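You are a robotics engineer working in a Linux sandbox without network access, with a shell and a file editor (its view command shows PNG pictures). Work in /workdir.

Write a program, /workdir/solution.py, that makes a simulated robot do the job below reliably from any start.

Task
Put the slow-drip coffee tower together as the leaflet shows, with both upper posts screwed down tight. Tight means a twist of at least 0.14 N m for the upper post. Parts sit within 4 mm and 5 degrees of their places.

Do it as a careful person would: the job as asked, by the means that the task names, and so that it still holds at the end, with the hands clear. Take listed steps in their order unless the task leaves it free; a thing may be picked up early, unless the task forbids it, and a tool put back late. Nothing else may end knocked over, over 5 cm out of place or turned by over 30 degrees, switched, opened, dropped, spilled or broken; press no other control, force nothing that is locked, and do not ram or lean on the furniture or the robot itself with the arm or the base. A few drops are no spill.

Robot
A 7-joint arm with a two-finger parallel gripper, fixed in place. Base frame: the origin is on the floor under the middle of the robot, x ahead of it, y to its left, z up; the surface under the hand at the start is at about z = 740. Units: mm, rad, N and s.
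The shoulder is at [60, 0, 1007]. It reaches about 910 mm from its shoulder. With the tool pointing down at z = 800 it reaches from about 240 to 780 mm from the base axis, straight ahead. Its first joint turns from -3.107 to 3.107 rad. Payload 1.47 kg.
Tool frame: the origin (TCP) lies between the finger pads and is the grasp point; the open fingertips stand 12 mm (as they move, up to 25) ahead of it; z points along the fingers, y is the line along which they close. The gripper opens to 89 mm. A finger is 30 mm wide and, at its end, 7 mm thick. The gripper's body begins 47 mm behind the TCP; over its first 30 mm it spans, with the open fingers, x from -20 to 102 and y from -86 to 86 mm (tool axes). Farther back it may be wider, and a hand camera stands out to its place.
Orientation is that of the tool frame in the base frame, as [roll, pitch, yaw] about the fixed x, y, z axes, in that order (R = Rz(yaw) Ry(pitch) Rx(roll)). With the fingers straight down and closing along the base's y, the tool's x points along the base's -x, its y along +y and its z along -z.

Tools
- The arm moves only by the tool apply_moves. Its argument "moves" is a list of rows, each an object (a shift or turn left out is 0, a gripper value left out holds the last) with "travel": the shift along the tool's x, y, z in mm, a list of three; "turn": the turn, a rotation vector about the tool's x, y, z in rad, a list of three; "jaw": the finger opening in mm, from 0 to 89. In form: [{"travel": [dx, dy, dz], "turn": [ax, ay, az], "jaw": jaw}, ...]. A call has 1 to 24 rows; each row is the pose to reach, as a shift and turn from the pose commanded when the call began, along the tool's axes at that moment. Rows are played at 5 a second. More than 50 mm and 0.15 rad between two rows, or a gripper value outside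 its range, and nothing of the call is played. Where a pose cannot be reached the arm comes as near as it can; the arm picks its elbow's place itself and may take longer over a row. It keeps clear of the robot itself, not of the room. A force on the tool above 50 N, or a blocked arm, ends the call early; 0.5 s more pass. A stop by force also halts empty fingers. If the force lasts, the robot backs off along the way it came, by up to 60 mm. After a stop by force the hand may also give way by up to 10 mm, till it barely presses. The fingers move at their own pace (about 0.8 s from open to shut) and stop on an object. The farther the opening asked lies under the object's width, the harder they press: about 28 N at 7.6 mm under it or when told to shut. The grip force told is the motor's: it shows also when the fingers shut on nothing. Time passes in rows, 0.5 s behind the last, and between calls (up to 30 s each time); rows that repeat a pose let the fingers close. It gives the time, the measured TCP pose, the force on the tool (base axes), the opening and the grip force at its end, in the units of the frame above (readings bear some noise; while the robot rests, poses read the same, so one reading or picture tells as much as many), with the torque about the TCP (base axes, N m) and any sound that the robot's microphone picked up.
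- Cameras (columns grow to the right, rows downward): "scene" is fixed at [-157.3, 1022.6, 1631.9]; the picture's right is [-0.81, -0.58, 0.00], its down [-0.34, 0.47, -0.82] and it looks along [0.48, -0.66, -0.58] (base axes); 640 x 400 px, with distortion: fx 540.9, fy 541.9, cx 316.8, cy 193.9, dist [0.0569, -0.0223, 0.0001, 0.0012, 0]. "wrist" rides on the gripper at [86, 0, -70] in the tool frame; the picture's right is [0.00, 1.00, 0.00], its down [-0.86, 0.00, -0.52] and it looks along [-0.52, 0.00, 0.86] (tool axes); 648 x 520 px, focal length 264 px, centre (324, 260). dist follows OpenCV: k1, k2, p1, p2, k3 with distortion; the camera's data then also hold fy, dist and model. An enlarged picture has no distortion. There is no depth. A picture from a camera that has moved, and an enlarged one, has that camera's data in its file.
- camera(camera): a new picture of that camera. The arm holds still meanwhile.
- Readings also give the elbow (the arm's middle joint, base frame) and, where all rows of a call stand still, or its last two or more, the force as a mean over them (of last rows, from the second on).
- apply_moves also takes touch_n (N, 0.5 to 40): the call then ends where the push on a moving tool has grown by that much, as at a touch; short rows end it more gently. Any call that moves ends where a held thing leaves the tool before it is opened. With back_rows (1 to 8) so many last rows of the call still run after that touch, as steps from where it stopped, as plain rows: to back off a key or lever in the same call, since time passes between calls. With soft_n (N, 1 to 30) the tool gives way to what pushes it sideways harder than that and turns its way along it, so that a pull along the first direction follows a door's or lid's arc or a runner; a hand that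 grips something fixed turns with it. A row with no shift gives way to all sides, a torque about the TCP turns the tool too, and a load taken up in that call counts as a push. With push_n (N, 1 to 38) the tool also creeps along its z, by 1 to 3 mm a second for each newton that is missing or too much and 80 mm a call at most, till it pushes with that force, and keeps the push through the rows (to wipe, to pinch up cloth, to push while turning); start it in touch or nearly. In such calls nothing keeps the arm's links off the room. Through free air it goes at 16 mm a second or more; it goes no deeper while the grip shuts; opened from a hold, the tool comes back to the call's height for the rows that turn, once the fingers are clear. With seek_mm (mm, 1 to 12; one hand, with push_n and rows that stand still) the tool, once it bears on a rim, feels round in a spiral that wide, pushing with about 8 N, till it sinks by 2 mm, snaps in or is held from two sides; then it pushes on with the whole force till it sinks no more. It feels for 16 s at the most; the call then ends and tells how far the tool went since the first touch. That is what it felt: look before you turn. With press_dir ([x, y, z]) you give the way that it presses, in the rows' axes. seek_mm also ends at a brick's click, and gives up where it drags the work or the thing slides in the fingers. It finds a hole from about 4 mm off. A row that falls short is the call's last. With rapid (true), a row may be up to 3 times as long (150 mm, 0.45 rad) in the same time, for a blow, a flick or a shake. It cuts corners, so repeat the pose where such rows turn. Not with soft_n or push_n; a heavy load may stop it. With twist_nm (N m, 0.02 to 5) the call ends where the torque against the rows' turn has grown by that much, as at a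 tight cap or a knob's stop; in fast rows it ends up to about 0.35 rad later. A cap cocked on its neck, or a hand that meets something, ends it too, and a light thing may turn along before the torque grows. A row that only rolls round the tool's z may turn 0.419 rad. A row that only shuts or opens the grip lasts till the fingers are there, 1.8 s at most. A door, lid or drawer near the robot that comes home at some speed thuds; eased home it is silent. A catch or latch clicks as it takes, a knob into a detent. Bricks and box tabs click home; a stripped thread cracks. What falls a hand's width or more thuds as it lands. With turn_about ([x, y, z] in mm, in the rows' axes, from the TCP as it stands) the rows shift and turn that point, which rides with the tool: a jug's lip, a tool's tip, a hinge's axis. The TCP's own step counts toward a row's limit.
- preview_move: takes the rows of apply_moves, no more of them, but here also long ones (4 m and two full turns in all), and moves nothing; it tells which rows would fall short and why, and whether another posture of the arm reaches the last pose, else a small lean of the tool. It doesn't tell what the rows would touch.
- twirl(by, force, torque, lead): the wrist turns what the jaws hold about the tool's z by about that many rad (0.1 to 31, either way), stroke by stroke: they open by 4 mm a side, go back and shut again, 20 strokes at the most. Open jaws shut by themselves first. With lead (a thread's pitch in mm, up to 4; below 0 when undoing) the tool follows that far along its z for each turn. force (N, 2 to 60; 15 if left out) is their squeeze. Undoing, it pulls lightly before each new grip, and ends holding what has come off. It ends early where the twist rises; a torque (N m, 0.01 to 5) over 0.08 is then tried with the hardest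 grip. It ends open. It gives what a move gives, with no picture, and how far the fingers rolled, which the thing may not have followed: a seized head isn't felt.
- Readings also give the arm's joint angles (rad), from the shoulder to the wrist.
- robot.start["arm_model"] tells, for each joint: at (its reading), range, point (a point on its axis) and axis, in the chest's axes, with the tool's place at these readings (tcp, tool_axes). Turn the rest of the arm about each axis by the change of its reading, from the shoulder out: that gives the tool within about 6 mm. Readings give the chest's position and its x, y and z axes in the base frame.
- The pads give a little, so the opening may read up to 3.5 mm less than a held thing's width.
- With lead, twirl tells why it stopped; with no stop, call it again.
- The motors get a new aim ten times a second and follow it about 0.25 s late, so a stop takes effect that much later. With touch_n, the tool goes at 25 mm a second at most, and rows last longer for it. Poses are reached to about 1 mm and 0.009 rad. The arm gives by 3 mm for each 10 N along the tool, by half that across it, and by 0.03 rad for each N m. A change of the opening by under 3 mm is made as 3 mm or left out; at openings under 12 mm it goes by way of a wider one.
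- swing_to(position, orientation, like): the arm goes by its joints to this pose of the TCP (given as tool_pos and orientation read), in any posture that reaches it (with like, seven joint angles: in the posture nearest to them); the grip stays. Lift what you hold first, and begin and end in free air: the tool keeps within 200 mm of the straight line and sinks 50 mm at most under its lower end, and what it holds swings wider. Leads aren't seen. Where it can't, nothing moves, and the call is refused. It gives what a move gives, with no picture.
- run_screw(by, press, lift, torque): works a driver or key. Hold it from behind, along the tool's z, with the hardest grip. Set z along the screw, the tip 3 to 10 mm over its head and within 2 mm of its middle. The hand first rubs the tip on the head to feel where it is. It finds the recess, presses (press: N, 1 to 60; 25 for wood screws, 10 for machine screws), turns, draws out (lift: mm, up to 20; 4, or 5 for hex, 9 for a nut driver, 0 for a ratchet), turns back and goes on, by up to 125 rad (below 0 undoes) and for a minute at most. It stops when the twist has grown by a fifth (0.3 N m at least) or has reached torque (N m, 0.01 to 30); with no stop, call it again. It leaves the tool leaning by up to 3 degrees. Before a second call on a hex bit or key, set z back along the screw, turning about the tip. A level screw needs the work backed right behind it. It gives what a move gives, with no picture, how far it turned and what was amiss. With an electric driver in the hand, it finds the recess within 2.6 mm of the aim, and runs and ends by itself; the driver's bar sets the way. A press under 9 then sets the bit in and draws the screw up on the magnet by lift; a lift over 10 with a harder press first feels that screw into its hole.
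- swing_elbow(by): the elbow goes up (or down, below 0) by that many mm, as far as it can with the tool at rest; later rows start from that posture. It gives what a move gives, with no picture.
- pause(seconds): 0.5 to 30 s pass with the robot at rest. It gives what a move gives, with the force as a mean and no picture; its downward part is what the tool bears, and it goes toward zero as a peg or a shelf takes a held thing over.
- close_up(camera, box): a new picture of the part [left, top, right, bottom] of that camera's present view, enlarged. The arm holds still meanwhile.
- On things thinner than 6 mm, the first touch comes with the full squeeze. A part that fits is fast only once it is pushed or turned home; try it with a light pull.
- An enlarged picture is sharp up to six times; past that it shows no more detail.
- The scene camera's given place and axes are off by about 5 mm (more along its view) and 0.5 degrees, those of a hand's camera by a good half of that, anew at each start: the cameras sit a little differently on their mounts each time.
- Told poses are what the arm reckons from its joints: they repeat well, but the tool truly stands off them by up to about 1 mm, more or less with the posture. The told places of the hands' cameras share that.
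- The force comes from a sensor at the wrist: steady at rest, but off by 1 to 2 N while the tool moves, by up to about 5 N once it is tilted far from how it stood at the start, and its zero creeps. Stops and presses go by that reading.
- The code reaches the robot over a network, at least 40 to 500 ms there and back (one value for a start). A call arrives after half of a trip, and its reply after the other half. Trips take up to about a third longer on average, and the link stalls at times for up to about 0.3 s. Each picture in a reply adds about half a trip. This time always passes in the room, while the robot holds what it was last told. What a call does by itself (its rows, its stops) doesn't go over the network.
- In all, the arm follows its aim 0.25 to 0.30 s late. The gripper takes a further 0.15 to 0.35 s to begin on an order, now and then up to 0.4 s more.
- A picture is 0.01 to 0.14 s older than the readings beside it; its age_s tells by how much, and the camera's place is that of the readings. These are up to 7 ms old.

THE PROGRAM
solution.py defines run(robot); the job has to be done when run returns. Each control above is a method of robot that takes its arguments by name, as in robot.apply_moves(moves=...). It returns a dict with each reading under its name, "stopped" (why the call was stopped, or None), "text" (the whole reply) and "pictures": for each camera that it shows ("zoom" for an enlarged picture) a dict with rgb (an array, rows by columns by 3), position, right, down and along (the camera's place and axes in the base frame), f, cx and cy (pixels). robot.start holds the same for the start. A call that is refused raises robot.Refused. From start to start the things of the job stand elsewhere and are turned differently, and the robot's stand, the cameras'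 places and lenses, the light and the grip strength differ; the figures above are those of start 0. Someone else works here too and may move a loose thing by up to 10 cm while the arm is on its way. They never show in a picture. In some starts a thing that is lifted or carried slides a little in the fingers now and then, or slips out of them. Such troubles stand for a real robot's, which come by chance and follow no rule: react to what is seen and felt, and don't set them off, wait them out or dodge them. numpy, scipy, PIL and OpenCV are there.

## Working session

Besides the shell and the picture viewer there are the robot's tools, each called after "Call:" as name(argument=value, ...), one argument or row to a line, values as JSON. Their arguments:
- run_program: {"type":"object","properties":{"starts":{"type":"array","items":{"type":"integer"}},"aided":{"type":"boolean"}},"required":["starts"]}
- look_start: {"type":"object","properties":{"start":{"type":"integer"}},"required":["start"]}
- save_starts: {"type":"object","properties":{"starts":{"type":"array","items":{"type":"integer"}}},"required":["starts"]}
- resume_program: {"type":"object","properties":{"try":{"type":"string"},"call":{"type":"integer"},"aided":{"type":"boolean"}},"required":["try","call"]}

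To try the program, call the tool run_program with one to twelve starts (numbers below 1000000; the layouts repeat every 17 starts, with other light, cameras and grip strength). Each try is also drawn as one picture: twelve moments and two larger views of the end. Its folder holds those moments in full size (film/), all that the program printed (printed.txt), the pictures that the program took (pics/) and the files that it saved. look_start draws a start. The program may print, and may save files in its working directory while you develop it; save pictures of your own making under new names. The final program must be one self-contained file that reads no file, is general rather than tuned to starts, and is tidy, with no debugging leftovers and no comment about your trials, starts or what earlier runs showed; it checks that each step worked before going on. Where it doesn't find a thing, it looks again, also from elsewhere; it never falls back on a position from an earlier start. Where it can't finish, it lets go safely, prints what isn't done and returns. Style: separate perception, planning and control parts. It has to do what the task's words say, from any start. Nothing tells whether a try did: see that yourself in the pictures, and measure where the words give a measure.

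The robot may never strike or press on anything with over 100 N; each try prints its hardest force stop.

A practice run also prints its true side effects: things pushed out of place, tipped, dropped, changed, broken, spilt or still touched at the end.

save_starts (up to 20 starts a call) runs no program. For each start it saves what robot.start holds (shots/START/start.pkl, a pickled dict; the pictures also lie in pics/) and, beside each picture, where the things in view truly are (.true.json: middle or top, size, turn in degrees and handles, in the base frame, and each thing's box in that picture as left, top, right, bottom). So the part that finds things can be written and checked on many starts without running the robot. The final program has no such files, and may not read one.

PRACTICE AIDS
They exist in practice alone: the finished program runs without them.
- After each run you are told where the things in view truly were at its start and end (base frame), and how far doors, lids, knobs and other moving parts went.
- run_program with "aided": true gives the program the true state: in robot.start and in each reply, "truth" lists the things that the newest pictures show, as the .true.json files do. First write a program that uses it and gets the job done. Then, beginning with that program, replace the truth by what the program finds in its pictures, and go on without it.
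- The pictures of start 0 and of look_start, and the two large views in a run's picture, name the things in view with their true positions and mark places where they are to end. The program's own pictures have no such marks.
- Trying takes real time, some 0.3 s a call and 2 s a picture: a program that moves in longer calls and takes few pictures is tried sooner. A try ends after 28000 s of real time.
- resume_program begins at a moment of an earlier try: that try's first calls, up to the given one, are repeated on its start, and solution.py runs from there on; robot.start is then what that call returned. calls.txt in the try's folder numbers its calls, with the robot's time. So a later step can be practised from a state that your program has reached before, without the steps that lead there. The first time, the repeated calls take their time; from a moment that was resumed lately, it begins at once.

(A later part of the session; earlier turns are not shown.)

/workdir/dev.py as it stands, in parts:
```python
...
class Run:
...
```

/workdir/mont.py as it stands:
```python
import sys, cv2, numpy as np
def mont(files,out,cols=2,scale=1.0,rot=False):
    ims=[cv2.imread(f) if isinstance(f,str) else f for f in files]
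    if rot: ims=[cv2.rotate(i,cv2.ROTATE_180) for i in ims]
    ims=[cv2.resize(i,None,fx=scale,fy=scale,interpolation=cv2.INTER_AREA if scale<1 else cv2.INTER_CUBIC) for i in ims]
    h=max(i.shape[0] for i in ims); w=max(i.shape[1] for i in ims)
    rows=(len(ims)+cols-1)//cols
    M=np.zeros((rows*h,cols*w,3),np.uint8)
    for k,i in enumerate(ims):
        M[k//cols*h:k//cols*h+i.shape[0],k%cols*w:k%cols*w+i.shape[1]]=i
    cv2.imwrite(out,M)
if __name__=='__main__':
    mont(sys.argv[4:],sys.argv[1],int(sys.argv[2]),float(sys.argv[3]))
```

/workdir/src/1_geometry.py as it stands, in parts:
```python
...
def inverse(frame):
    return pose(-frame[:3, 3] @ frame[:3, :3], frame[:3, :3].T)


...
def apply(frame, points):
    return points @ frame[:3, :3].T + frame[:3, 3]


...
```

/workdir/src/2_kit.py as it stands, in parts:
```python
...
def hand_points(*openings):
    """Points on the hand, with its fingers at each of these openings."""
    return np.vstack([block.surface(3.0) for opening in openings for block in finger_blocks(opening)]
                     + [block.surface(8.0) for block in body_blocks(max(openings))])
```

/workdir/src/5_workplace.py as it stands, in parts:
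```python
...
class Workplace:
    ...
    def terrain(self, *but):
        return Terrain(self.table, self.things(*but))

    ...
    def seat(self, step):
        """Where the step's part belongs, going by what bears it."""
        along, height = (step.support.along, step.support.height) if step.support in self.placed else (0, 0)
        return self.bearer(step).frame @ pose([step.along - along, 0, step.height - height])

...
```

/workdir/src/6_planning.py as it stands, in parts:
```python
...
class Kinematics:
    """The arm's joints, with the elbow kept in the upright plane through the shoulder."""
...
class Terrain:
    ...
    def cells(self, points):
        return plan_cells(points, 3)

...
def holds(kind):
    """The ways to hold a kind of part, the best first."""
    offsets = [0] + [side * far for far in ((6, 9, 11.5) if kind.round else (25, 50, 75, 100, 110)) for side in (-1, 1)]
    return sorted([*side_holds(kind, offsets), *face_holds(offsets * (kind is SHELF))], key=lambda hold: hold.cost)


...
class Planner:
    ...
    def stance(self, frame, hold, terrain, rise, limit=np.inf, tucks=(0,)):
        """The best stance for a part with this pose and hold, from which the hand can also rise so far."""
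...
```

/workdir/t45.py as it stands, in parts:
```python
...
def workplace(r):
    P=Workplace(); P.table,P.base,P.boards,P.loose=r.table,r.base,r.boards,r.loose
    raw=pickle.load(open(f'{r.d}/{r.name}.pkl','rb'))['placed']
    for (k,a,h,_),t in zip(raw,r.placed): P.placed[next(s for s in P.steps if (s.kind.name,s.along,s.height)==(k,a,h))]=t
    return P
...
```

```bash
cd /workdir && cat src/5_workplace.py && sed -n '/2238\]/,$p' runs/025_start218/log.txt | head -5; grep -n "2238" runs/025_start218/log.txt | head
```

```text
# ======================================================================================
# Perception: keeping track of the workplace
# ======================================================================================

SEATED_WITHIN, UPRIGHT_WITHIN = 3.0, np.radians(4)
PLAY = 2.2                              # of a part in its seat


class Workplace:
    """What is known to be where."""

    def __init__(self):
        self.steps, self.table, self.base = leaflet(), None, None
        self.boards, self.loose, self.placed = [], [], {}

    def things(self, *but):
        return [thing for thing in (self.base, *self.boards, *self.loose, *self.placed.values())
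                if thing is not None and thing not in but]

    def near(self, thing):
        """The things round this one, except those that it is made up of."""
        return [other for other in self.things(thing) if other.distance(thing.middle) < 130 + thing.kind.shape.radius
                and not (thing.kind is STAND and np.median(thing.distance(other.probes)) < 2)]

    def terrain(self, *but):
        return Terrain(self.table, self.things(*but))

    def missing(self, kind):
        return 2 - sum(thing.kind is kind for thing in self.things())

    def bearer(self, step):
        return self.placed.get(step.support, self.base)

    def landmark(self, step):
        """What to go by in finding the step's seat: its bearer, and with the base the posts once both are on."""
        posts = sum(part.kind is POST for part in self.placed.values())
        return Thing(STAND, self.base.frame) if posts == 2 and step.support is None else self.bearer(step)

    def seat(self, step):
        """Where the step's part belongs, going by what bears it."""
        along, height = (step.support.along, step.support.height) if step.support in self.placed else (0, 0)
        return self.bearer(step).frame @ pose([step.along - along, 0, step.height - height])

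    def is_seated(self, step, part, slack=1):
        off = np.linalg.norm(part.middle - Thing(step.kind, self.seat(step)).middle)
        return (off < slack * SEATED_WITHIN + THREAD_LENGTH * (step.kind is POST)
                and angle_between(part.axis, UP) < slack * UPRIGHT_WITHIN)

    def burdens(self, part):
        """The loose parts that lie on this one."""
        return [other for other in self.loose if other is not part and other.middle[2] > part.middle[2]
                and part.distance(other.points - 3 * UP).min() < min(0, part.distance(other.points).min() - 1)]

    def blockers(self, step):
        """The loose parts that lie in the step's seat or over it."""
        seated = Thing(step.kind, self.seat(step)).points[::3]
        way = np.vstack([seated + rise * UP for rise in (2, 12, 22, 32)])
        return [part for part in self.loose if part.distance(way).min() < -1]

    def berths(self, part):
        """Poses to set a part aside in, the handiest first: upright, tipped to right itself, lying, or as it is."""
        kind, berths = part.kind, []
        for board, (x, y) in product(self.boards if kind.spout else (), HOLDERS):
            holder = Thing(kind, board.frame @ pose([BOARDS[board.kind] * x, y, HOLDER_TOP - kind.entry]))
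            if all(other.distance(holder.middle) > 55 for other in self.loose if other is not part):
                berths.append(holder.frame)
        terrain, attitudes = self.terrain(part), []
        spot = terrain.open_spot()
        tilts = sorted({0, kind.rights_from / 2, kind.rights_from}) * (not kind.spout) + [90, 120] * kind.round
        for tilt in np.radians(tilts):
            yaws = heading(spot) + np.radians([90, -90, 135, -135, 180, 0] if tilt or not kind.round else [0])
            attitudes += [rotation(yaw * UP) @ rotation(tilt * (Y if kind.round else X)) for yaw in yaws]
        for axes in attitudes + [part.frame[:3, :3]]:
            thing = Thing(kind, pose(axes=axes))
            thing.frame = shifted(thing.frame, spot - [*thing.middle[:2], thing.points[:, 2].min()])
            berths += [thing.frame] * bool(terrain.room(thing.points + 5 * UP))
        return berths

    def move_tower(self, frame):
        if frame[:3, 0] @ self.base.frame[:3, 0] < 0:
            frame = frame @ turned(np.pi * UP)
        motion = frame @ inverse(self.base.frame)
        for thing in (self.base, *self.placed.values()):
            thing.frame = motion @ thing.frame

    def go_by(self, step, landmark):
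        """Takes in where the step's landmark has been seen; beyond a part's play, the whole tower has moved."""
        motion = landmark.middle - self.landmark(step).middle
        if step.support is None:
            self.move_tower(landmark.frame)
        elif np.linalg.norm(motion[:2]) > PLAY:
            self.move_tower(shifted(self.base.frame, motion * [1, 1, 0]))
        self.bearer(step).frame = landmark.frame

    def has_left_its_seat(self, step, views):
        """Whether the views speak plainly against a placed part being where it was put."""
        part = self.placed[step]
        others = self.near(part)
        views = nearest_views(views, part, others)
        if len(views) < 2 or any(later.support is step for later in self.placed):
            return False
        there, seen = refine(part, views, FIXED, others, (2, 1)), refit(part, views, others)
        if self.is_seated(step, seen, slack=2) or np.linalg.norm(seen.middle - part.middle) < SEATED_WITHIN:
            return seen.score < 0.6 * FOUND
        return there.score < 0.5 * FOUND or seen.score > max(FOUND, there.score + 0.1)

    def perches(self):
        """Spots on the tower on which a fallen part may have come to lie."""
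        spots = []
        for step, part in self.placed.items():
            top = part.kind.shape.points[:, 2].max()
            if part.kind is SHELF:
                spots += [*apply(part.frame, lattice(spread(-110, 110, 22), (-11, 11), [top]))]
            elif not any(later.support is step for later in self.placed):
                spots += [*apply(part.frame, lattice([0], [0], spread(max(0, top - 30), top - 5, 15)))]
        return spots[::-1]

    def review(self, views, hints=(), least=FOUND):
        """Brings all this up to date from new views: refits what is there, strikes what is gone and seeks it."""
        base = Thing(BASE, self.base.frame)
        for base in [base] if confirm(base, views, self.near(self.base)) else self.table.find(BASE, 1, views, []):
            self.move_tower(base.frame)
        for board in self.boards:
            confirm(board, views, self.near(board))
        for step in reversed(self.steps):
            if step in self.placed and self.has_left_its_seat(step, views):
                self.loose.append(self.placed.pop(step))
        lost = [part for part in self.loose if not confirm(part, views, self.near(part))]
        self.loose = [part for part in self.loose if part not in lost]
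        for kind in filter(self.missing, PARTS):
            self.look_for(kind, views, [part.footing for part in lost if part.kind is kind] + [*hints], least)
        for step in self.steps:
            if step not in self.placed and step.support in (None, *self.placed):
                for part in [part for part in self.loose if part.kind is step.kind and self.is_seated(step, part)][:1]:
                    self.loose.remove(part)
                    self.placed[step] = Thing(step.kind, self.seat(step))

    def verify(self, part, close_views, views):
        """Strikes a faintly seen part unless closer views bear it out, and seeks another in its stead."""
        others = self.near(part)
        seen, close_views = part, nearest_views(close_views, part, others)
        if len(close_views) > 1:
            seen = turned_about(refit(part, close_views, others), close_views, others)
            singly = [refine(seen, [view], NEARLY_FIXED, others, (3, 2, 1)).score for view in close_views]
            seen.score = max(seen.score, np.median(singly))
            seen = self.table.judged(seen, close_views, others)
        if seen.score > FOUND + 0.05 * (seen is not part):
            part.frame, part.score = seen.frame, BEYOND_DOUBT
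        else:
            self.loose.remove(part)
            self.table.refuted.append(part)
            self.look_for(part.kind, close_views + views, [part.footing], FOUND)

    def look_for(self, kind, views, spots, least):
        """Looks for the missing parts of a kind, first at these spots."""
        if kind is POST:
            pegs = [apply(board.frame, np.array([BOARDS[board.kind] * PEG[0], PEG[1], 0])) for board in self.boards]
            spots += [peg for peg in pegs if all(thing.distance(peg + 50 * UP) > 0 for thing in self.loose)]
        found = self.table.find(kind, self.missing(kind), views, self.things(), spots, least)
        self.loose += found
        if kind is SHELF and len(self.boards) < 2:
            boards = [self.table.board_under(shelf, views) for shelf in found]
            self.boards += [board for board in boards if board.score > 0.6 * FOUND]
271:[2238 731 c872]     seated False d [-2.48  2.61 -0.02] [-0. -0. -0.] score 0.57
272:[2238 731 c872] TROUBLE a valve does not sit right [473.5  39.2 947.3] 37.0
```

```bash
cd /workdir && sed -n '258,420p' runs/025_start218/log.txt | sed 's/  */ /g' | cut -c1-170 | grep -v "^.*  kept" | head -120
```

```text
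[2129 716 c818] TROUBLE a move was stopped (injected slipped) [ 431.2 -246.6 976. ] 0.0
[2155 723 c832] review 17 views 208-211 base [481.59 -16.78 739.13] mount [-0.3 -1.8 -3.37] missing []
[2155 723 c832] new valve [ 436.1 -254.9 761.5] tilt 93.7 score 0.60
[2174 725 c840] verify [212, 213, 214, 215] valve [ 436.1 -254.9 761.5] tilt 93.7 score 0.60 -> 0.62
[2174 725 c840] STEP valve 45.0
[2174 728 c840] take valve [ 436.1 -254.8 761.9] tilt 93.7 score 0.62 costs 3.8 3.0 2.0 foot [-37. 0. 22.9] ax [1. 0. 0.]
[2192 729 c848] measure valve [216, 217] d [ 1.24 -0.1 1.07] [ 0.3 -0.3 0.4] score 0.73
[2199 729 c851] taken 23.8
[2199 729 c851] carried 0 left 268 z 806 0s
[2212 730 c858] measure shelf [218, 219] d [0.8 1.22 0.46] [ 0. -0. 0.2] score 0.82
[2212 730 c859] SLID 220 d [-2.33 0.44 2.12] [0. 0.6 0. ] score 0.77
[2228 731 c867] hand 221 d [-0.61 1.49 -0.35] [ 0. -0.2 0.1] score 0.77
[2234 731 c869] lower from [-0.15 0.37 23.35] to [ 0.05 -0.43 -3.65] calls 1 23.8
[2238 731 c872] seated False d [-2.48 2.61 -0.02] [-0. -0. -0.] score 0.57
[2238 731 c872] TROUBLE a valve does not sit right [473.5 39.2 947.3] 37.0
[2272 735 c890] review 19 views 223-226 base [482.29 -16.85 739.37] mount [-0.3 -1.8 -3.37] missing []
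[2272 735 c890] new valve [521.1 6. 928.3] tilt 0.0 score 0.00
[2272 735 c890] gone valve [520.4 6. 928.1] tilt 0.0 score 0.00
[2272 735 c890] STEP finial -108.0
[2272 1063 c890] take finial [364.5 460.1 752.5] tilt 0.0 score 0.63 costs 1.9 2.0 1.1 foot [-0. 0. 28.99] ax [ 0. 0. -1.]
[2316 1063 c896] swing True [ 0.56 -0.09 0.45 1.98 0.04 1.24 0.99] [ 1.03 -0.08 0. 1.98 -0. 1.24 1.03]
[2324 1064 c901] measure finial [227, 228] d [-0.48 -1.4 1.43] [0. 0. 0.] score 0.80
[2331 1064 c904] taken 20.1
[2331 1064 c904] set down [ 395.98 -328.48 750.24] [0. 0. 1.]
[2347 1064 c910] swing True [-0.1 -0.02 -0.67 1.96 -0.01 1.2 0.02] [-0.78 -0.02 0. 1.97 0. 1.2 0.01]
[2349 1064 c912] hand 229 d [-0.59 0.3 -0.58] [ 0. -0.1 0. ] score 0.73
[2357 1064 c915] lower from [-0.29 -0.35 22.58] to [ 0.21 -0.15 1.58] calls 2 20.1
[2379 1067 c927] review 20 views 230-233 base [482.29 -16.85 739.37] mount [-0.3 -1.8 -3.37] missing []
[2396 1068 c937] verify [234, 235, 236, 237] finial [ 396.9 -329.5 761.9] tilt 0.0 score 0.00 -> 0.62
[2396 1068 c937] STEP finial -108.0
[2396 1279 c937] take finial [ 381.6 -441.8 751.6] tilt 0.0 score 0.59 costs 2.3 4.1 1.8 foot [ 6. 0. 28.99] ax [ 0. 0. -1.]
[2439 1280 c944] measure finial [238, 239] d [1.03 0.86 1.2 ] [ 0. 0. -0.] score 0.80
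[2446 1280 c947] taken 19.5
[2446 1280 c947] set down [ 683.98 -170.99 740.24] [0. 0. 1.]
[2456 1280 c952] hand 240 d [-0.4 0.35 -0.37] [-0. -0. 0.] score 0.77
[2463 1280 c954] lower from [-0.42 0.95 22.37] to [0.98 0.15 0.37] calls 1 19.5
[2488 1281 c969] review 21 views 241-244 base [482.29 -16.85 739.37] mount [-0.3 -1.8 -3.37] missing []
[2507 1282 c981] verify [245, 246, 247, 248] finial [ 686.4 -170.9 751.7] tilt 0.0 score 0.00 -> 0.62
[2507 1282 c981] STEP finial -108.0
[2507 1953 c981] set down NUDGE finial [ 396.6 -329.2 762.5] tilt 0.0 score 0.62 [25. 0. 0.] [ 0. -0. -1.]
[2578 1957 c999] review 22 views 249-252 base [482.29 -16.85 739.37] mount [-0.3 -1.8 -3.37] missing []
[2578 1957 c999] new finial [ 415.6 -329.4 761.7] tilt 1.2 score 0.68
[2578 1957 c999] gone finial [ 396.6 -329.2 762.5] tilt 0.0 score 0.62
[2578 1957 c999] STEP finial -108.0
[2578 2580 c999] take lid [ 480.4 -444.7 758.6] tilt 27.6 score 0.62 costs 3.8 0.7 0.8 foot [-28.92 0. 32.98] ax [ 0.87 0. -0.5 ]
[2624 2580 c1009] measure lid [253, 254] d [0.4 2.87 1.77] [0.2 0.3 0.2] score 0.81
[2631 2580 c1012] taken 14.9
[2631 2580 c1012] set down [ 683.99 -274.5 740.24] [0. 0. 1.]
[2642 2580 c1017] swing True [-1.43 0.75 1.01 2.03 0.32 0.06 -0.83] [-1.01 0.64 0.52 1.97 0.66 0.27 -1.01]
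[2645 2580 c1018] swing True [-1.25 0.62 0.85 1.97 0.86 0.16 -1.24] [-0.77 0.55 0.26 1.93 1.05 0.39 -1.27]
[2647 2580 c1019] swing True [-0.92 0.5 0.45 1.92 1.25 0.34 -1.48] [-0.53 0.46 0. 1.9 1.44 0.5 -1.53]
[2653 2581 c1024] hand 255 d [-0.28 0.08 -0.29] [ 0. -0. 0.] score 0.68
[2660 2581 c1026] lower from [-0.76 0.14 21.84] to [ 0.84 -0.06 0.04] calls 1 14.9
[2692 2583 c1044] review 23 views 256-259 base [482.29 -16.85 739.37] mount [-0.3 -1.8 -3.37] missing []
[2718 2589 c1058] verify [260, 261, 262, 263] lid [ 687. -274.4 753.3] tilt 0.0 score 0.00 -> 0.62
[2718 2589 c1058] STEP finial -108.0
[2718 3240 c1058] take lid [ 686.4 -274.8 753.9] tilt 0.0 score 0.62 costs 1.8 0.5 0.5 foot [-0. 0. 41.98] ax [ 0. 0. -1.]
[2756 3240 c1063] measure lid [264, 265] d [0.19 0.21 1.43] [-0. -0. 0.] score 0.77
[2762 3240 c1066] taken 14.9
[2762 3240 c1066] set down [ 683.99 -274.5 740.24] [0. 0. 1.]
[2764 3241 c1068] hand 266 d [0.13 0.3 0.11] [-0. -0.1 0. ] score 0.82
[2771 3241 c1070] lower from [-0.16 -0.18 21.49] to [ 0.24 -0.48 1.09] calls 1 14.9
[2796 3243 c1084] review 24 views 267-270 base [482.29 -16.85 739.37] mount [-0.3 -1.8 -3.37] missing []
[2820 3250 c1098] verify [271, 272, 273, 274] lid [ 684.6 -274.6 753.5] tilt 0.0 score 0.00 -> 0.62
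[2820 3250 c1098] STEP finial -108.0
[2820 3864 c1098] take lid [ 684.1 -275.1 753.8] tilt 0.0 score 0.62 costs 1.8 0.5 0.5 foot [-0. 0. 41.98] ax [ 0. 0. -1.]
[2858 3864 c1103] measure lid [275, 276] d [0.06 0.06 1.22] [-0. -0. 0.] score 0.83
[2864 3864 c1106] taken 14.9
[2864 3864 c1106] set down [ 683.99 -274.5 740.24] [0. 0. 1.]
[2865 3865 c1108] hand 277 d [0.06 0.66 0.05] [-0. -0. 0.] score 0.78
[2872 3865 c1110] lower from [ 0.16 -0.09 22.03] to [ 0.36 -0.29 1.03] calls 1 14.9
[2900 3867 c1126] review 25 views 278-281 base [482.29 -16.85 739.37] mount [-0.3 -1.8 -3.37] missing []
[2924 3874 c1140] verify [282, 283, 284, 285] lid [ 684.8 -274.3 753.7] tilt 0.0 score 0.00 -> 0.62
[2924 3874 c1140] STEP finial -108.0
[2924 4425 c1140] take lid [ 684.4 -274.3 753.6] tilt 0.0 score 0.62 costs 1.8 0.5 0.5 foot [-0. 0. 41.98] ax [ 0. 0. -1.]
[2961 4425 c1145] measure lid [286, 287] d [ 0.09 -0.21 2.11] [-0. -0. 0.] score 0.78
[2968 4425 c1148] taken 14.9
[2968 4425 c1148] set down [ 683.99 -274.5 740.24] [0. 0. 1.]
[2969 4425 c1150] hand 288 d [-0.08 0.21 -0.07] [-0. -0.1 0. ] score 0.75
[2977 4425 c1153] lower from [-0.16 -0.55 21.61] to [ 0.64 -0.05 2.21] calls 2 14.9
[3002 4427 c1168] review 26 views 289-292 base [482.29 -16.85 739.37] mount [-0.3 -1.8 -3.37] missing []
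[3026 4431 c1182] verify [293, 294, 295, 296] lid [ 684.7 -274.1 753.3] tilt 0.0 score 0.00 -> 0.62
[3026 4431 c1182] STEP finial -108.0
[3026 4910 c1182] take lid [ 684.2 -273.9 753.3] tilt 0.0 score 0.62 costs 1.8 0.5 0.5 foot [-0. 0. 41.98] ax [ 0. 0. -1.]
[3064 4910 c1187] measure lid [297, 298] d [ 0.17 -0.49 2.1 ] [-0. -0. 0.] score 0.74
[3070 4910 c1190] taken 14.9
[3070 4910 c1190] set down [ 683.99 -274.5 740.24] [0. 0. 1.]
[3071 4911 c1192] hand 299 d [0.09 0.56 0.08] [ 0. -0.1 0. ] score 0.79
[3078 4911 c1194] lower from [ 0.24 -0.39 21.68] to [0.34 0.01 1.48] calls 1 14.9
[3103 4912 c1208] review 27 views 300-303 base [482.29 -16.85 739.37] mount [-0.3 -1.8 -3.37] missing []
[3128 4917 c1223] verify [304, 305, 306, 307] lid [ 684.4 -273.6 753.6] tilt 0.0 score 0.00 -> 0.62
[3128 4917 c1223] memory 393
[3138 4918 c1224] end
```

```bash
cd /workdir && cat t48.py; cat t45.py; ls runs/025_start218 | head -50; cat dev.py | head -60
```

```text
from t45 import *
# t48.py run dump : redo a review and plan the next step
r=Run(*sys.argv[1:3]); r.name=sys.argv[2]; P=workplace(r); pl=Planner(Kinematics(r.start)); vs=[r.view(n) for n in r.views]; t0=time.time()
known=P.things(); P.review(vs,P.perches() if len(sys.argv)>3 else ()); br=lambda t:f'{t.kind.name} {t.middle} {t.axis} {t.score:.2f}'
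new=[t for t in P.things() if t not in known]
for t in new: print('new',br(t))
for t in known:
    if t not in P.things(): print('gone',br(t))
print('missing',[k.name for k in PARTS if P.missing(k)],f'{time.time()-t0:.0f}s')
if new: cv2.imwrite('tmp/a.png',np.vstack([np.hstack([crop(v,t,300,others=P.near(t)) for v in (nearest_views(vs,t)*4)[:4]]) for t in new[:3]]))
step=next(s for s in P.steps if s not in P.placed); seat=P.seat(step); parts=[t for t in P.loose if t.kind is step.kind]
for p in parts:
    P.table.yield_to(p)
    t=pl.transfer(p,seat,P.terrain(p)); print('direct',br(p),t and t.cost,[b.kind.name for b in P.burdens(p)])
job=Job.__new__(Job); job.place,job.planner=P,pl
for m,t in job.clearing(parts,seat):
    print('clear',br(m),t and (t.cost,t.hold.width,t.pick.tool[:3,2:].T,t.seat[:3,2:].T,t.place.tool[:3,2]),f'{time.time()-t0:.0f}s')
    if t: break
from dev import *
def workplace(r):
    P=Workplace(); P.table,P.base,P.boards,P.loose=r.table,r.base,r.boards,r.loose
    raw=pickle.load(open(f'{r.d}/{r.name}.pkl','rb'))['placed']
    for (k,a,h,_),t in zip(raw,r.placed): P.placed[next(s for s in P.steps if (s.kind.name,s.along,s.height)==(k,a,h))]=t
    return P
if __name__=='__main__':
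  r=Run('020_start105','end'); r.name='end'; P=workplace(r); pl=Planner(Kinematics(r.start))
  step=next(s for s in P.steps if s not in P.placed); seat=P.seat(step); print(step.kind.name,seat[:3,3]); part=[t for t in P.loose if t.kind is step.kind][0]; print(part.middle,part.axis)
  ter=P.terrain(part)
  H=[h for h in holds(part.kind) if h.fits]; print(len(H),Counter(round(np.degrees(np.arctan2(h.frame[0,2],-h.frame[2,2]))) for h in H))
  ang=lambda h:round(np.degrees(np.arctan2(h.frame[0,2],-h.frame[2,2])))
  print('grasp',Counter(ang(h) for h in H if pl.grasp(part,h,ter)))
  print('seat',Counter(ang(h) for h in H if h.can_lift(seat) and pl.stance(seat,h,ter,25)))
  for b in P.berths(part)[:0]:
    t=pl.transfer(part,b,ter); u=pl.transfer(at_rest(Thing(part.kind,b)),seat,ter); print(b[:3,3],b[:3,2],t and ang(t.hold),u and ang(u.hold),dict(Counter(ang(h) for h in H if abs(ang(h))<70 and pl.grasp(Thing(part.kind,b),h,ter))))
  t0=time.time(); t=pl.transfer(part,seat,ter); print(t and (ang(t.hold),t.cost),time.time()-t0); t=pl.removal(part,P.berths(part),ter,seat); print(t.seat[:3,2:].T,time.time()-t0)
before0.pkl
before10.pkl
before11.pkl
before13.pkl
before14.pkl
before15.pkl
before17.pkl
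before19.pkl
before2.pkl
before20.pkl
before21.pkl
before22.pkl
before23.pkl
before24.pkl
before25.pkl
before26.pkl
before27.pkl
before4.pkl
before6.pkl
before8.pkl
calls.txt
end.pkl
film
film.png
log.txt
pics
printed.txt
solution.py
survey.pkl
trouble10.pkl
trouble13.pkl
trouble17.pkl
trouble19.pkl
trouble2.pkl
trouble4.pkl
trouble6.pkl
trouble8.pkl
import glob, pickle, json, time, sys, os
os.environ.setdefault('OPENBLAS_NUM_THREADS','1')
for _f in sorted(glob.glob('/workdir/src/[0-9]_*.py')): exec(compile(open(_f).read(),_f,'exec'))
from mont import mont
np.set_printoptions(precision=2,suppress=True,linewidth=170)
_a=np.arcsin(0.5172); MOUNT=pose([85.65,0,-70.35],np.c_[[0,1,0],[-np.cos(_a),0,-np.sin(_a)],[-np.sin(_a),0,np.cos(_a)]])
def mkview(p,M=np.eye(4),dist=400):
    v=View(p,MOUNT,M,p.get('opening',88.7),p['aim'] if 'aim' in p else np.array(p['position'])+dist*np.array(p['along'])); v.rgb=p['rgb']; return v
def load(s):
    V,T,S=pickle.load(open(f'/workdir/data/v{s}.pkl','rb')); return dict(V),T,S
def geo(name):
    p=json.load(open(f'/workdir/geo/{name}.json')); p['rgb']=cv2.imread(f'/workdir/geo/{name}.png')[...,::-1]; return p
def overlay(view,things,scale=1,others=(),masked=True,dot=10):
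    im=cv2.resize(view.rgb[...,::-1],None,fx=scale,fy=scale,interpolation=cv2.INTER_CUBIC)
    for t in things:
        P,_,w=view.outline(t,150 if t.kind.round else 300,others)
        for (u,v),ww in zip((view.project(P)+0.5)*scale-0.5,w): cv2.circle(im,(int(u*16),int(v*16)),dot,(0,255,0) if ww>.9 else (255,0,255),-1,cv2.LINE_AA,4)
    return im
def crop(view,thing,size=300,margin=1.25,**k):
    c=view.project(thing.middle); r=thing.kind.shape.radius*margin*view.focal/view.depth(thing.middle); s=size/2/r
    im=overlay(view,[thing],s,**k) if s<4 else overlay(view,[thing],4,**k); s=min(s,4)
    im=cv2.getRectSubPix(im,(int(2*r*s),)*2,tuple(float(x) for x in (c+.5)*s-.5)); return cv2.resize(im,(size,size))
KINDS={'tower base':BASE,'drip server':SERVER,'server funnel':FUNNEL,'grounds cylinder':CYLINDER,'drip spreader':SPREADER,'drip valve':VALVE,'water globe':GLOBE,'globe lid':LID,'post finial':FINIAL,'tower shelf':SHELF}
BYNAME={k.name:k for k in PARTS+(BASE,STAND)}
def unpack(p): return Thing([k for k,h in BOARDS.items() if h==p[1]][0] if p[0]=='board' else BYNAME[p[0]],p[2],p[3])
class Run:
    def __init__(s,d,name='end'):
        s.d=d=glob.glob(f'/workdir/runs/*{d}')[-1]; s.__dict__.update(pickle.load(open(f'{d}/{name}.pkl','rb')))
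        s.files=sorted((f for f in glob.glob(d+'/pics/*.png') if not os.path.basename(f).startswith('000')),key=lambda f:int(os.path.basename(f).split('_')[0]))
        t=Table.__new__(Table); t.__dict__.update(s.table); s.table=t
        if not hasattr(t,"ground"): t.ground=(cv2.dilate(np.uint8(t.top),disc(4))>0)&((t.surroundings<15)|(t.surroundings==NEIGHBOURS_HEIGHT))
        s.base=unpack(s.base); s.boards=[unpack(p) for p in s.boards]; s.loose=[unpack(p) for p in s.loose]; s.placed=[unpack(p[3]) for p in s.placed]
    def view(s,n,M=None):
        p=dict(s.shots[n]); p['rgb']=cv2.imread(s.files[n])[...,::-1]
        v=View(p,p['mount'],s.correction if M is None else M,p['opening'],p['aim']); v.rgb=p['rgb']; return v
```

```bash
cd /workdir && cat src/2_kit.py; cat debug.py
```

```text
# ======================================================================================
# The kit and the hand
# ======================================================================================

PLATE, LOWER_POST, UPPER_POST, STUD = 12.0, 85.0, 85.0, 21.0
SHELF_WIDTH, SHELF_THICKNESS = 50.0, 8.0
THREAD_PITCH, THREAD_LENGTH = 1.0, 5.0
LOWER_SHELF_TOP = LOWER_POST + SHELF_THICKNESS
UPPER_SHELF_TOP = LOWER_SHELF_TOP + UPPER_POST + SHELF_THICKNESS
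POST_PITCH, BREWER_PITCH = 108.0, 45.0
BOARD_TOP, RAIL_TOP, PEG_TOP, HOLDER_TOP = 10.0, 18.0, 24.0, 28.0
HOLDERS, PEG = [(0, -73), (85, -73), (85, -143)], (-85, -73)    # on a board, from the middle of its shelf


@dataclass(frozen=True, eq=False)
class Kind:
    """A kind of part. Its frame lies in the middle of its foot, with z up its axis."""

    name: str
    shape: Shape
    colour: str
    grips: tuple = ()               # where the fingers may take it: (width, from this height, to this height)
    entry: float = 0.0              # how far it and its seat overlap once it is home
    round: bool = True
    spout: bool = False
    rests: tuple = (0, BOARD_TOP)   # how high above the table its foot may be when it stands upright
    rights_from: float = 0.0        # the tilt, in degrees, from which it falls back on its foot


def lathe(*profile, clear=False):
    return Shape(Lathe(profile, clear=clear), step=2.0)


def spouted(name, shape, colour, grips, spout):
    return Kind(name, shape, colour, grips, spout, spout=True, rests=(0, BOARD_TOP, HOLDER_TOP - spout))


def post_profile(radius, foot, shoulder):
    top = shoulder + STUD
    return [(0, foot), (radius, foot), (radius, shoulder), (4, shoulder), (4, top - 2.5), (2.7, top), (0, top)]


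def in_pairs(profile, pitch):
    return [Lathe(profile, side * pitch * X) for side in (-1, 1)]


def base_solids():
    ring = [(23, PLATE), (28, PLATE), (28, PLATE + 6), (24.5, PLATE + 6), (23, PLATE + 4)]
    return [Block((-129.7, -49.7, 0.5), (129.7, 49.7, PLATE - 0.5)),
            *in_pairs(post_profile(9, PLATE, LOWER_POST), POST_PITCH), *in_pairs(ring, BREWER_PITCH)]


def shelf_shape():
    holes = [(side * x, 0, radius) for side in (-1, 1) for x, radius in ((POST_PITCH, 4.75), (BREWER_PITCH, 6.5))]
    return Shape(Block((-125, -SHELF_WIDTH / 2, 0), (125, SHELF_WIDTH / 2, SHELF_THICKNESS), holes))


def board_shape(hand):
    """A parts board with its rails, holders and peg; its frame lies on the table under the middle of its shelf."""
    holder = [(6.5, BOARD_TOP), (12, BOARD_TOP), (12, HOLDER_TOP), (6.5, HOLDER_TOP)]
    peg = [(0, BOARD_TOP), (3.7, BOARD_TOP), (3.7, PEG_TOP), (0, PEG_TOP)]
    return Shape(Block((-130, -249.5, 0), (130, 30.5, BOARD_TOP)),
                 *(Block((x - 4, -28, BOARD_TOP), (x + 4, 28, RAIL_TOP)) for x in (-80, 80)),
                 *(Lathe(holder, (hand * x, y, 0)) for x, y in HOLDERS), Lathe(peg, (hand * PEG[0], PEG[1], 0)))


BASE = Kind("base", Shape(*base_solids()), "slate", round=False, rests=(0,))
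STAND = Kind("stand", Shape(*in_pairs(post_profile(10, LOWER_SHELF_TOP, LOWER_SHELF_TOP + UPPER_POST), POST_PITCH),
                            Block((-125, -25, LOWER_POST), (125, 25, LOWER_SHELF_TOP)), *base_solids()),
             "slate", round=False, rests=(0,))
BOARDS = {Kind("board", board_shape(hand), "wood", round=False, rests=(0,)): hand for hand in (-1, 1)}
SHELF = Kind("shelf", shelf_shape(), "walnut", ((SHELF_WIDTH, 0, SHELF_THICKNESS),), STUD, round=False,
             rests=(0, BOARD_TOP, RAIL_TOP), rights_from=55)
POST = Kind("post", lathe(*post_profile(10, 0, UPPER_POST)), "walnut", ((20, 40, UPPER_POST),), 12)
SERVER = Kind("server", lathe((0, 0), (22, 0), (22, 6.5), (27, 11), (27, 45), (24, 45), (24, 11), (0, 11), clear=True),
              "glass", ((54, 11, 45),), 6, rights_from=35)
FUNNEL = Kind("funnel", lathe((5, 0), (21, 0), (23, 2.5), (23, 7), (28, 7), (28, 18), (5, 4)),
              "white", ((56, 7, 18),), 7, rights_from=70)
SPREADER = Kind("spreader", lathe((0, 0), (16.8, 0), (17.8, 1.5), (17.8, 5), (6, 5), (6, 24.6), (4.6, 26), (0, 26)),
                "steel", ((12, 5, 25), (35.6, 1.5, 5)), 12, rights_from=50)
FINIAL = Kind("finial", lathe((5.6, 0), (10, 0), (10, 12.3), (7.3, 19.6), (2, 25), (0, 25), (0, 14), (4.6, 14),
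                              (4.6, 1.5)), "brass", ((20, 0, 12.5),), 13, rights_from=30)
LID = Kind("lid", lathe((0, 0), (13.8, 0), (16, 3), (16, 7), (21, 7), (21, 10), (13, 13), (6, 13), (7.5, 16), (7.5, 26),
                        (5.5, 28), (0, 28)), "walnut", ((15, 16, 26), (42, 7, 10)), 7, rights_from=65)
CYLINDER = spouted("cylinder", Shape(
    Lathe([(0, 0), (4, 0), (6, 3), (6, 16), (22, 16), (22, 68), (19, 68), (19, 19), (0, 19)], clear=True),
    Lathe([(0, 19), (19, 19), (19, 56), (0, 56)]), step=2.0), "grounds", ((44, 16, 68),), 16)
VALVE = spouted("valve", lathe((0, 0), (4, 0), (6, 3), (6, 16), (12.2, 16), (12.3, 34), (7.9, 34), (6.6, 32.2),
                               (6.5, 21), (0, 21)), "brass", ((24.6, 18, 34),), 16)
GLOBE = spouted("globe", lathe((0, 0), (4, 0), (6, 3), (6, 12), (12, 12), (21, 19), (26.4, 28), (28, 38), (25.6, 48),
                               (20, 56), (20, 68), (17, 68), (17, 55), (24, 38), (10, 15), (0, 15)),
                "teal", ((40, 56, 68), (56, 30, 44)), 12)
PARTS = (SHELF, POST, GLOBE, FUNNEL, LID, CYLINDER, SERVER, SPREADER, VALVE, FINIAL)    # the plainest to see first


@dataclass(frozen=True, eq=False)
class Step:
    """One part of the leaflet: where its foot goes in the base's frame, and the step whose part bears it."""

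    kind: Kind
    along: float
    height: float
    support: "Step" = None


def leaflet():
    """The steps in the leaflet's order."""
    def pair(kind, pitch, height, supports=(None, None)):
        return [Step(kind, side * pitch, height, support) for side, support in zip((-1, 1), supports)]

    servers = pair(SERVER, BREWER_PITCH, PLATE)
    funnels = pair(FUNNEL, BREWER_PITCH, PLATE + 45 - FUNNEL.entry, servers)
    lower_shelf = [Step(SHELF, 0, LOWER_POST)]
    posts = pair(POST, POST_PITCH, LOWER_SHELF_TOP)
    cylinders = pair(CYLINDER, BREWER_PITCH, LOWER_SHELF_TOP - CYLINDER.entry, 2 * lower_shelf)
    spreaders = pair(SPREADER, BREWER_PITCH, cylinders[0].height + 56, cylinders)
    upper_shelf = [Step(SHELF, 0, LOWER_SHELF_TOP + UPPER_POST)]
    valves = pair(VALVE, BREWER_PITCH, UPPER_SHELF_TOP - VALVE.entry, 2 * upper_shelf)
    finials = pair(FINIAL, POST_PITCH, UPPER_SHELF_TOP, posts)
    globes = pair(GLOBE, BREWER_PITCH, valves[0].height + 34 - GLOBE.entry, valves)
    lids = pair(LID, BREWER_PITCH, globes[0].height + 68 - LID.entry, globes)
    return (servers + funnels + lower_shelf + posts + cylinders + spreaders
            + upper_shelf + valves + finials + globes + lids)


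WIDEST_OPENING = 89.0


def fingertip(opening):
    """How far the fingertips stand ahead of the TCP: each finger swings on a 55 mm link."""
    return np.sqrt(55.0 ** 2 - (opening / 2 - 9) ** 2) - 30


def finger_blocks(opening):
    """Plate, backing and knuckle of both fingers, in the tool frame."""
    layers = [(15, 0, 7, -40, 0), (8, 7, 14, -42, -8.3), (13, 2, 26, -62, -38)]
    tip, blocks = fingertip(opening), []
    for side, (half, inner, outer, back, front) in product((-1, 1), layers):
        near, far = sorted(side * (opening / 2 + y) for y in (inner, outer))
        blocks.append(Block((-half, near, tip + back), (half, far, tip + front)))
    return blocks


def body_blocks(opening):
    """Linkage, palm, housing, camera with its strut, connector and wrist, in the tool frame."""
    links = 58 + 29 * opening / WIDEST_OPENING
    return [Block((-14, -links, -95), (14, links, -42)), Block((-24, -46, -75), (24, 46, -46)),
            Block((-41, -54, -140), (41, 54, -62)), Block((68, -17, -100), (108, 17, -54)),
            Block((30, -17, -135), (95, 17, -82)), Block((-62, -22, -115), (-35, 22, -76)),
            Block((-50, -50, -215), (50, 50, -135))]


@cache
def hand_points(*openings):
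    """Points on the hand, with its fingers at each of these openings."""
    return np.vstack([block.surface(3.0) for opening in openings for block in finger_blocks(opening)]
                     + [block.surface(8.0) for block in body_blocks(max(openings))])


# ---- development hooks
import pickle, time, traceback, os
np.set_printoptions(precision=2, suppress=True, linewidth=170)
LOG = open("log.txt", "w"); SHOTS = []; JOB = []; DEPTH = [0]; DUMPS = []
def log(*a):
    print(f"[{JOB[0].arm.time if JOB else 0:.0f} {time.process_time():.0f} c{CALLS[0]}]", *a, file=LOG, flush=True)
CALLS = [0]
def wrap(cls, name):
    def deco(f):
        orig = getattr(cls, name)
        setattr(cls, name, lambda *a, **k: f(orig, *a, **k))
    return deco
def gwrap(name):
    def deco(f):
        orig = globals()[name]
        globals()[name] = lambda *a, **k: f(orig, *a, **k)
    return deco
@wrap(Job, "__init__")
def _(orig, self, robot):
    orig(self, robot); JOB.append(self)
@wrap(Arm, "note")
def _(orig, self, reply):
    self.time = reply["time_s"]; self.reply = reply; CALLS[0] += bool(JOB)
    st = reply["stopped"]
    extra = [l for l in reply["text"].split("\n") if l.split(":")[0] not in ("time_s", "tool_pos", "orientation", "wrist_force", "mean force", "moment", "opening", "finger_force", "joint angles", "elbow", "chest position", "chest axes", "stopped", "joints allow a turn about the tool's z of") and not l.endswith("can: row 1")]
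    extra = [l[:200] for l in extra if not l.startswith(("stopped in row", "truth", "stops so far"))]
    if JOB and (extra or (st and "by as much as was asked" not in st)): log("  NOTE:", st, extra, reply["wrist_force"], reply["tool_pos"], reply["opening"])
    return orig(self, reply)
@wrap(View, "__init__")
def _(orig, self, picture, mount, correction, opening, aim):
    orig(self, picture, mount, correction, opening, aim); self.number = len(SHOTS); CALLS[0] += 1
    j = JOB[0]
    SHOTS.append({**{k: v for k, v in picture.items() if k != "rgb"}, "mount": mount, "opening": opening, "aim": aim, "q": j.arm.joints, "hold": j.hold and (j.hold.kind.name, j.hold.frame)})
def brief(t): return f"{t.kind.name} {t.middle.round(1)} tilt {np.degrees(angle_between(t.axis, UP)):.1f} score {t.score:.2f}"
def pack(t): return (t.kind.name, BOARDS.get(t.kind, 0), t.frame, t.score)
def state():
    j = JOB[0]; w = j.place
    return dict(correction=j.camera.correction, table={**w.table.__dict__, "refuted": []}, base=pack(w.base), boards=[pack(t) for t in w.boards], loose=[pack(t) for t in w.loose],
                placed=[(s.kind.name, s.along, s.height, pack(t)) for s, t in w.placed.items()], mount=j.camera.mount, tight=[s.along for s in j.tight])
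FITS = []
def dump(name, **more):
    pickle.dump(dict(truth=TRUTH, shots=SHOTS, fits=FITS, start={k: v for k, v in JOB[0].arm.robot.start.items() if k != "pictures"}, **state(), **more), open(name, "wb"))
@wrap(Workplace, "review")
def _(orig, self, views, *more):
    n = len(DUMPS); DUMPS.append(n); dump(f"before{n}.pkl", views=[v.number for v in views]); known = self.things()
    orig(self, views, *more); log(f"review {n} views {views[0].number}-{views[-1].number} base", self.base.frame[:3, 3], "mount", JOB[0].camera.correction[:3, 3], "missing", [k.name for k in PARTS if self.missing(k)])
    for t in self.things():
        if t not in known and t.kind not in BOARDS or n == 0: log("    new", brief(t))
    for t in known:
        if t not in self.things() and t.kind not in BOARDS: log("    gone", brief(t))
    if n == 0: dump("survey.pkl")
    try:
        for t in truths(views).values():
            if t["name"].split()[-1] in [k.name for k in PARTS] and min(np.linalg.norm(o.middle - t["centre"]) for o in self.things()) > 5: log("    UNKNOWN", t["name"], t["centre"], t["yaw"], t["tilt"])
        if not JOB[0].pending():
            for t in truths(views).values(): log("    TRUE", t["name"], apply(inverse(self.base.frame), np.array(t["centre"])).round(1), t["tilt"])
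    except Exception: log(traceback.format_exc(), str(TRUTH.get(views[0].number))[:300])
def truths(views):
    lists = [TRUTH.get(v.number) or [] for v in views]
    return {(t["name"], tuple(t["centre"])): t for l in lists for t in (l["things"] if isinstance(l, dict) else l) if "centre" in t}
@wrap(Workplace, "has_left_its_seat")
def _(orig, self, step, views):
    r = orig(self, step, views); part = self.placed[step]; others = self.near(part); vs = nearest_views(views, part, others)
    if len(vs) > 1 and (r or not JOB[0].pending()): log("    left", r, step.kind.name, step.along, f"there {refine(part, vs, FIXED, others, (2, 1)).score:.2f}", diff(part, refit(part, vs, others)))
    return r
@wrap(Job, "set_down")
def _(orig, self, frame, stance):
    log("  set down", frame[:3, 3], frame[:3, 2]); return orig(self, frame, stance)
@wrap(Arm, "seek")
def _(orig, self, home, push):
    r = orig(self, home, push); log("    SEEK", push, "to", (self.tool - home)[:3, 3], self.opening); return r
def diff(a, b): return f"d {b.middle - a.middle} {np.degrees(turn_of(b.frame @ inverse(a.frame))).round(1)} score {b.score:.2f}"
@gwrap("measure")
def _(orig, thing, views, others, stiffness):
    r = orig(thing, views, others, stiffness); FITS.append(("measure", [v.number for v in views], pack(r or thing), [pack(o) for o in others]))
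    log("    measure", thing.kind.name, [v.number for v in views], r and diff(thing, r)); return r
@gwrap("refit_in_hand")
def _(orig, held, view):
    r = orig(held, view); FITS.append(("hand", [view.number], pack(r), [pack(held)])); R = view.tool[:3, :3]
    big = np.linalg.norm(r.points - held.points, axis=1).max() > 2.5
    log("    SLID" if big else "    hand", view.number, f"d {(r.middle - held.middle) @ R} {np.degrees(turn_of(r.frame @ inverse(held.frame)) @ R).round(1)} score {r.score:.2f}"); return r
@wrap(Workplace, "is_seated")
def _(orig, self, step, part, slack=1):
    r = orig(self, step, part, slack)
    if slack == 1 and part not in self.loose and step not in self.placed: log("    seated", r, diff(Thing(step.kind, self.seat(step)), part))
    return r
@wrap(Job, "fit")
def _(orig, self, step):
    log("STEP", step.kind.name, step.along); return orig(self, step)
@wrap(Job, "take")
def _(orig, self, part, tr):
    h = tr.hold; log(f"  take {brief(part)} costs {h.cost:.1f} {tr.pick.cost:.1f} {tr.place.cost:.1f} foot {h.frame[:3, 3]} ax {h.frame[:3, 2]}")
    orig(self, part, tr); log("    taken", self.arm.opening)
@wrap(Arm, "lower")
def _(orig, self, home, touch=5.0):
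    a, c = (self.tool - home)[:3, 3], CALLS[0]; r = orig(self, home, touch)
    if touch > 5: log("    SEEK straight", touch, a[2].round(1), r.round(1))
    pass; log("    lower from", a, "to", (self.tool - home)[:3, 3], "calls", CALLS[0] - c, self.opening); return r
@wrap(Job, "feel_plate")
def _(orig, self):
    r = orig(self); log("plate felt", round(r - PLATE, 2), "seen", self.place.base.frame[2, 3].round(2)); return r
@wrap(Job, "report")
def _(orig, self, trouble):
    log("TROUBLE", trouble, self.arm.tool[:3, 3], self.arm.opening); DUMPS.append(0); dump(f"trouble{len(DUMPS)}.pkl")
    TROUBLES.append(str(trouble))
    if len(TROUBLES) > MAXT[0] or (len(TROUBLES) > 3 and len(set(TROUBLES[-4:])) == 1 and "slipped" not in TROUBLES[-1]): raise RuntimeError("too many troubles")
TROUBLES = []; MAXT = [14]
@wrap(Arm, "swing")
def _(orig, self, tool, joints):
    q = self.joints; r = orig(self, tool, joints)
    if not r or np.abs(q - joints).max() > 0.45 and JOB[0].has_bearings: log("    swing", r, q, joints)
    return r
TRUTH = {}
@wrap(Camera, "close_up")
def _(orig, self, points, border):
    if type(self.robot).__name__ != "R":
        class R:
            wrapped = True
            def __init__(s, r): s.r = r
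            def __getattr__(s, n): return getattr(s.r, n)
            def close_up(s, **k):
                reply = s.r.close_up(**k); TRUTH[len(SHOTS)] = reply.get("truth"); return reply
        self.robot = R(self.robot)
    return orig(self, points, border)
_run = run
def run(robot):
    try: _run(robot)
    except Exception: log(traceback.format_exc()); print(traceback.format_exc()[-120:])
    finally: dump("end.pkl"); log("end"); print(len(TROUBLES), "troubles")
@wrap(Job, "nudge")
def _(orig, self, part, path):
    log("  set down NUDGE", brief(part), (path[2] - path[1])[:3, 3], path[1][:3, 2]); return orig(self, part, path)
@wrap(Job, "finish")
def _(orig, self):
    import resource; log("memory", resource.getrusage(resource.RUSAGE_SELF).ru_maxrss // 1024); return orig(self)
@wrap(Workplace, "verify")
def _(orig, self, part, close, views):
    known, b = self.things(), brief(part); orig(self, part, close, views); log("    verify", [v.number for v in close], b, "->", f"{part.score:.2f}" if part in self.loose else "gone")
    for t in self.things():
        if t not in known: log("    new", brief(t))
@wrap(Job, "carry_toward")
def _(orig, self, goal):
    a, t = self.arm.tool[:3, 3], self.arm.time; orig(self, goal); log(f"    carried {np.linalg.norm((self.arm.tool[:3, 3] - a)[:2]):.0f} left {np.linalg.norm((self.arm.tool - goal)[:2, 3]):.0f} z {self.arm.tool[2, 3]:.0f} {self.arm.time - t:.0f}s")
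```

```bash
cd /workdir && cat > t60.py <<'E'
from t45 import *
r=Run('025_start218','end'); r.name='end'; P=workplace(r); pl=Planner(Kinematics(r.start))
step=next(s for s in P.steps if s not in P.placed); seat=P.seat(step); print(step.kind.name,seat[:3,3])
B=inverse(P.base.frame)
for s,t in P.placed.items(): print(s.kind.name,s.along,s.height,apply(B,t.frame[:3,3]))
for t in P.loose: print(t.kind.name,t.middle,t.axis)
print(apply(B,seat[:3,3]))
part=[t for t in P.loose if t.kind is step.kind][0]; ter=P.terrain(part)
H=[h for h in holds(part.kind) if h.fits]
for h in H[:6]:
    tool=seat@inverse(h.frame)
    print(h.frame[:3,3],h.frame[:3,2],pl.stance(seat,h,ter,25) is not None, apply(tool,hand_points(h.width,h.width+7))[:,2].min()-seat[2,3], ter.heights[ter.cells(apply(seat,np.array([[0,14,0.]])))]-seat[2,3])
E
python3 t60.py
```

```text
finial [388.94 -72.47 924.73]
server -45.0 12.0 [-43.31  -0.05  12.09]
server 45.0 12.0 [47.09 -0.05 12.24]
funnel -45.0 50.0 [-43.31  -0.05  50.09]
funnel 45.0 50.0 [47.09 -0.05 50.24]
shelf 0 85.0 [ 0.94 -0.74 84.89]
post -108.0 93.0 [-108.66    0.09   92.36]
post 108.0 93.0 [108.25   0.07  93.21]
cylinder -45.0 77.0 [-43.25  -1.84  77.31]
cylinder 45.0 77.0 [46.63 -1.5  76.95]
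spreader -45.0 133.0 [-43.25  -1.84 133.31]
spreader 45.0 133.0 [ 46.63  -1.5  132.95]
shelf 0 178.0 [ -0.02  -0.44 179.97]
valve -45.0 170.0 [-46.33  -1.09 171.51]
valve 45.0 170.0 [ 44.98  -0.29 171.97]
globe [ 445.17 -181.24  783.52] [-0.  0.  1.]
globe [487.99 215.78 789.81] [-0.  0.  1.]
lid [417.54 301.41 763.31] [ 0. -0.  1.]
finial [ 686.07 -170.46  751.89] [-0. -0.  1.]
finial [ 415.58 -329.42  761.74] [ 0.01 -0.02  1.  ]
lid [ 684.1  -274.23  753.91] [ 0. -0.  1.]
[-108.66    0.09  185.36]
[-0.    0.   22.49] [ 0.  0. -1.] False -2.5000738011453905 [2.61]
[-0.    0.   20.49] [ 0.  0. -1.] False -4.500073481459594 [2.61]
[-0.    0.   16.99] [ 0.  0. -1.] False -8.000072922009394 [2.61]
[-0.    0.   10.99] [ 0.  0. -1.] False -14.000071962951893 [2.61]
[-0.    0.   17.49] [ 0.  0. -1.] False -7.500073001930787 [2.61]
[-0.    0.   24.49] [ 0.  0. -1.] False -0.5000741208311865 [2.61]
```

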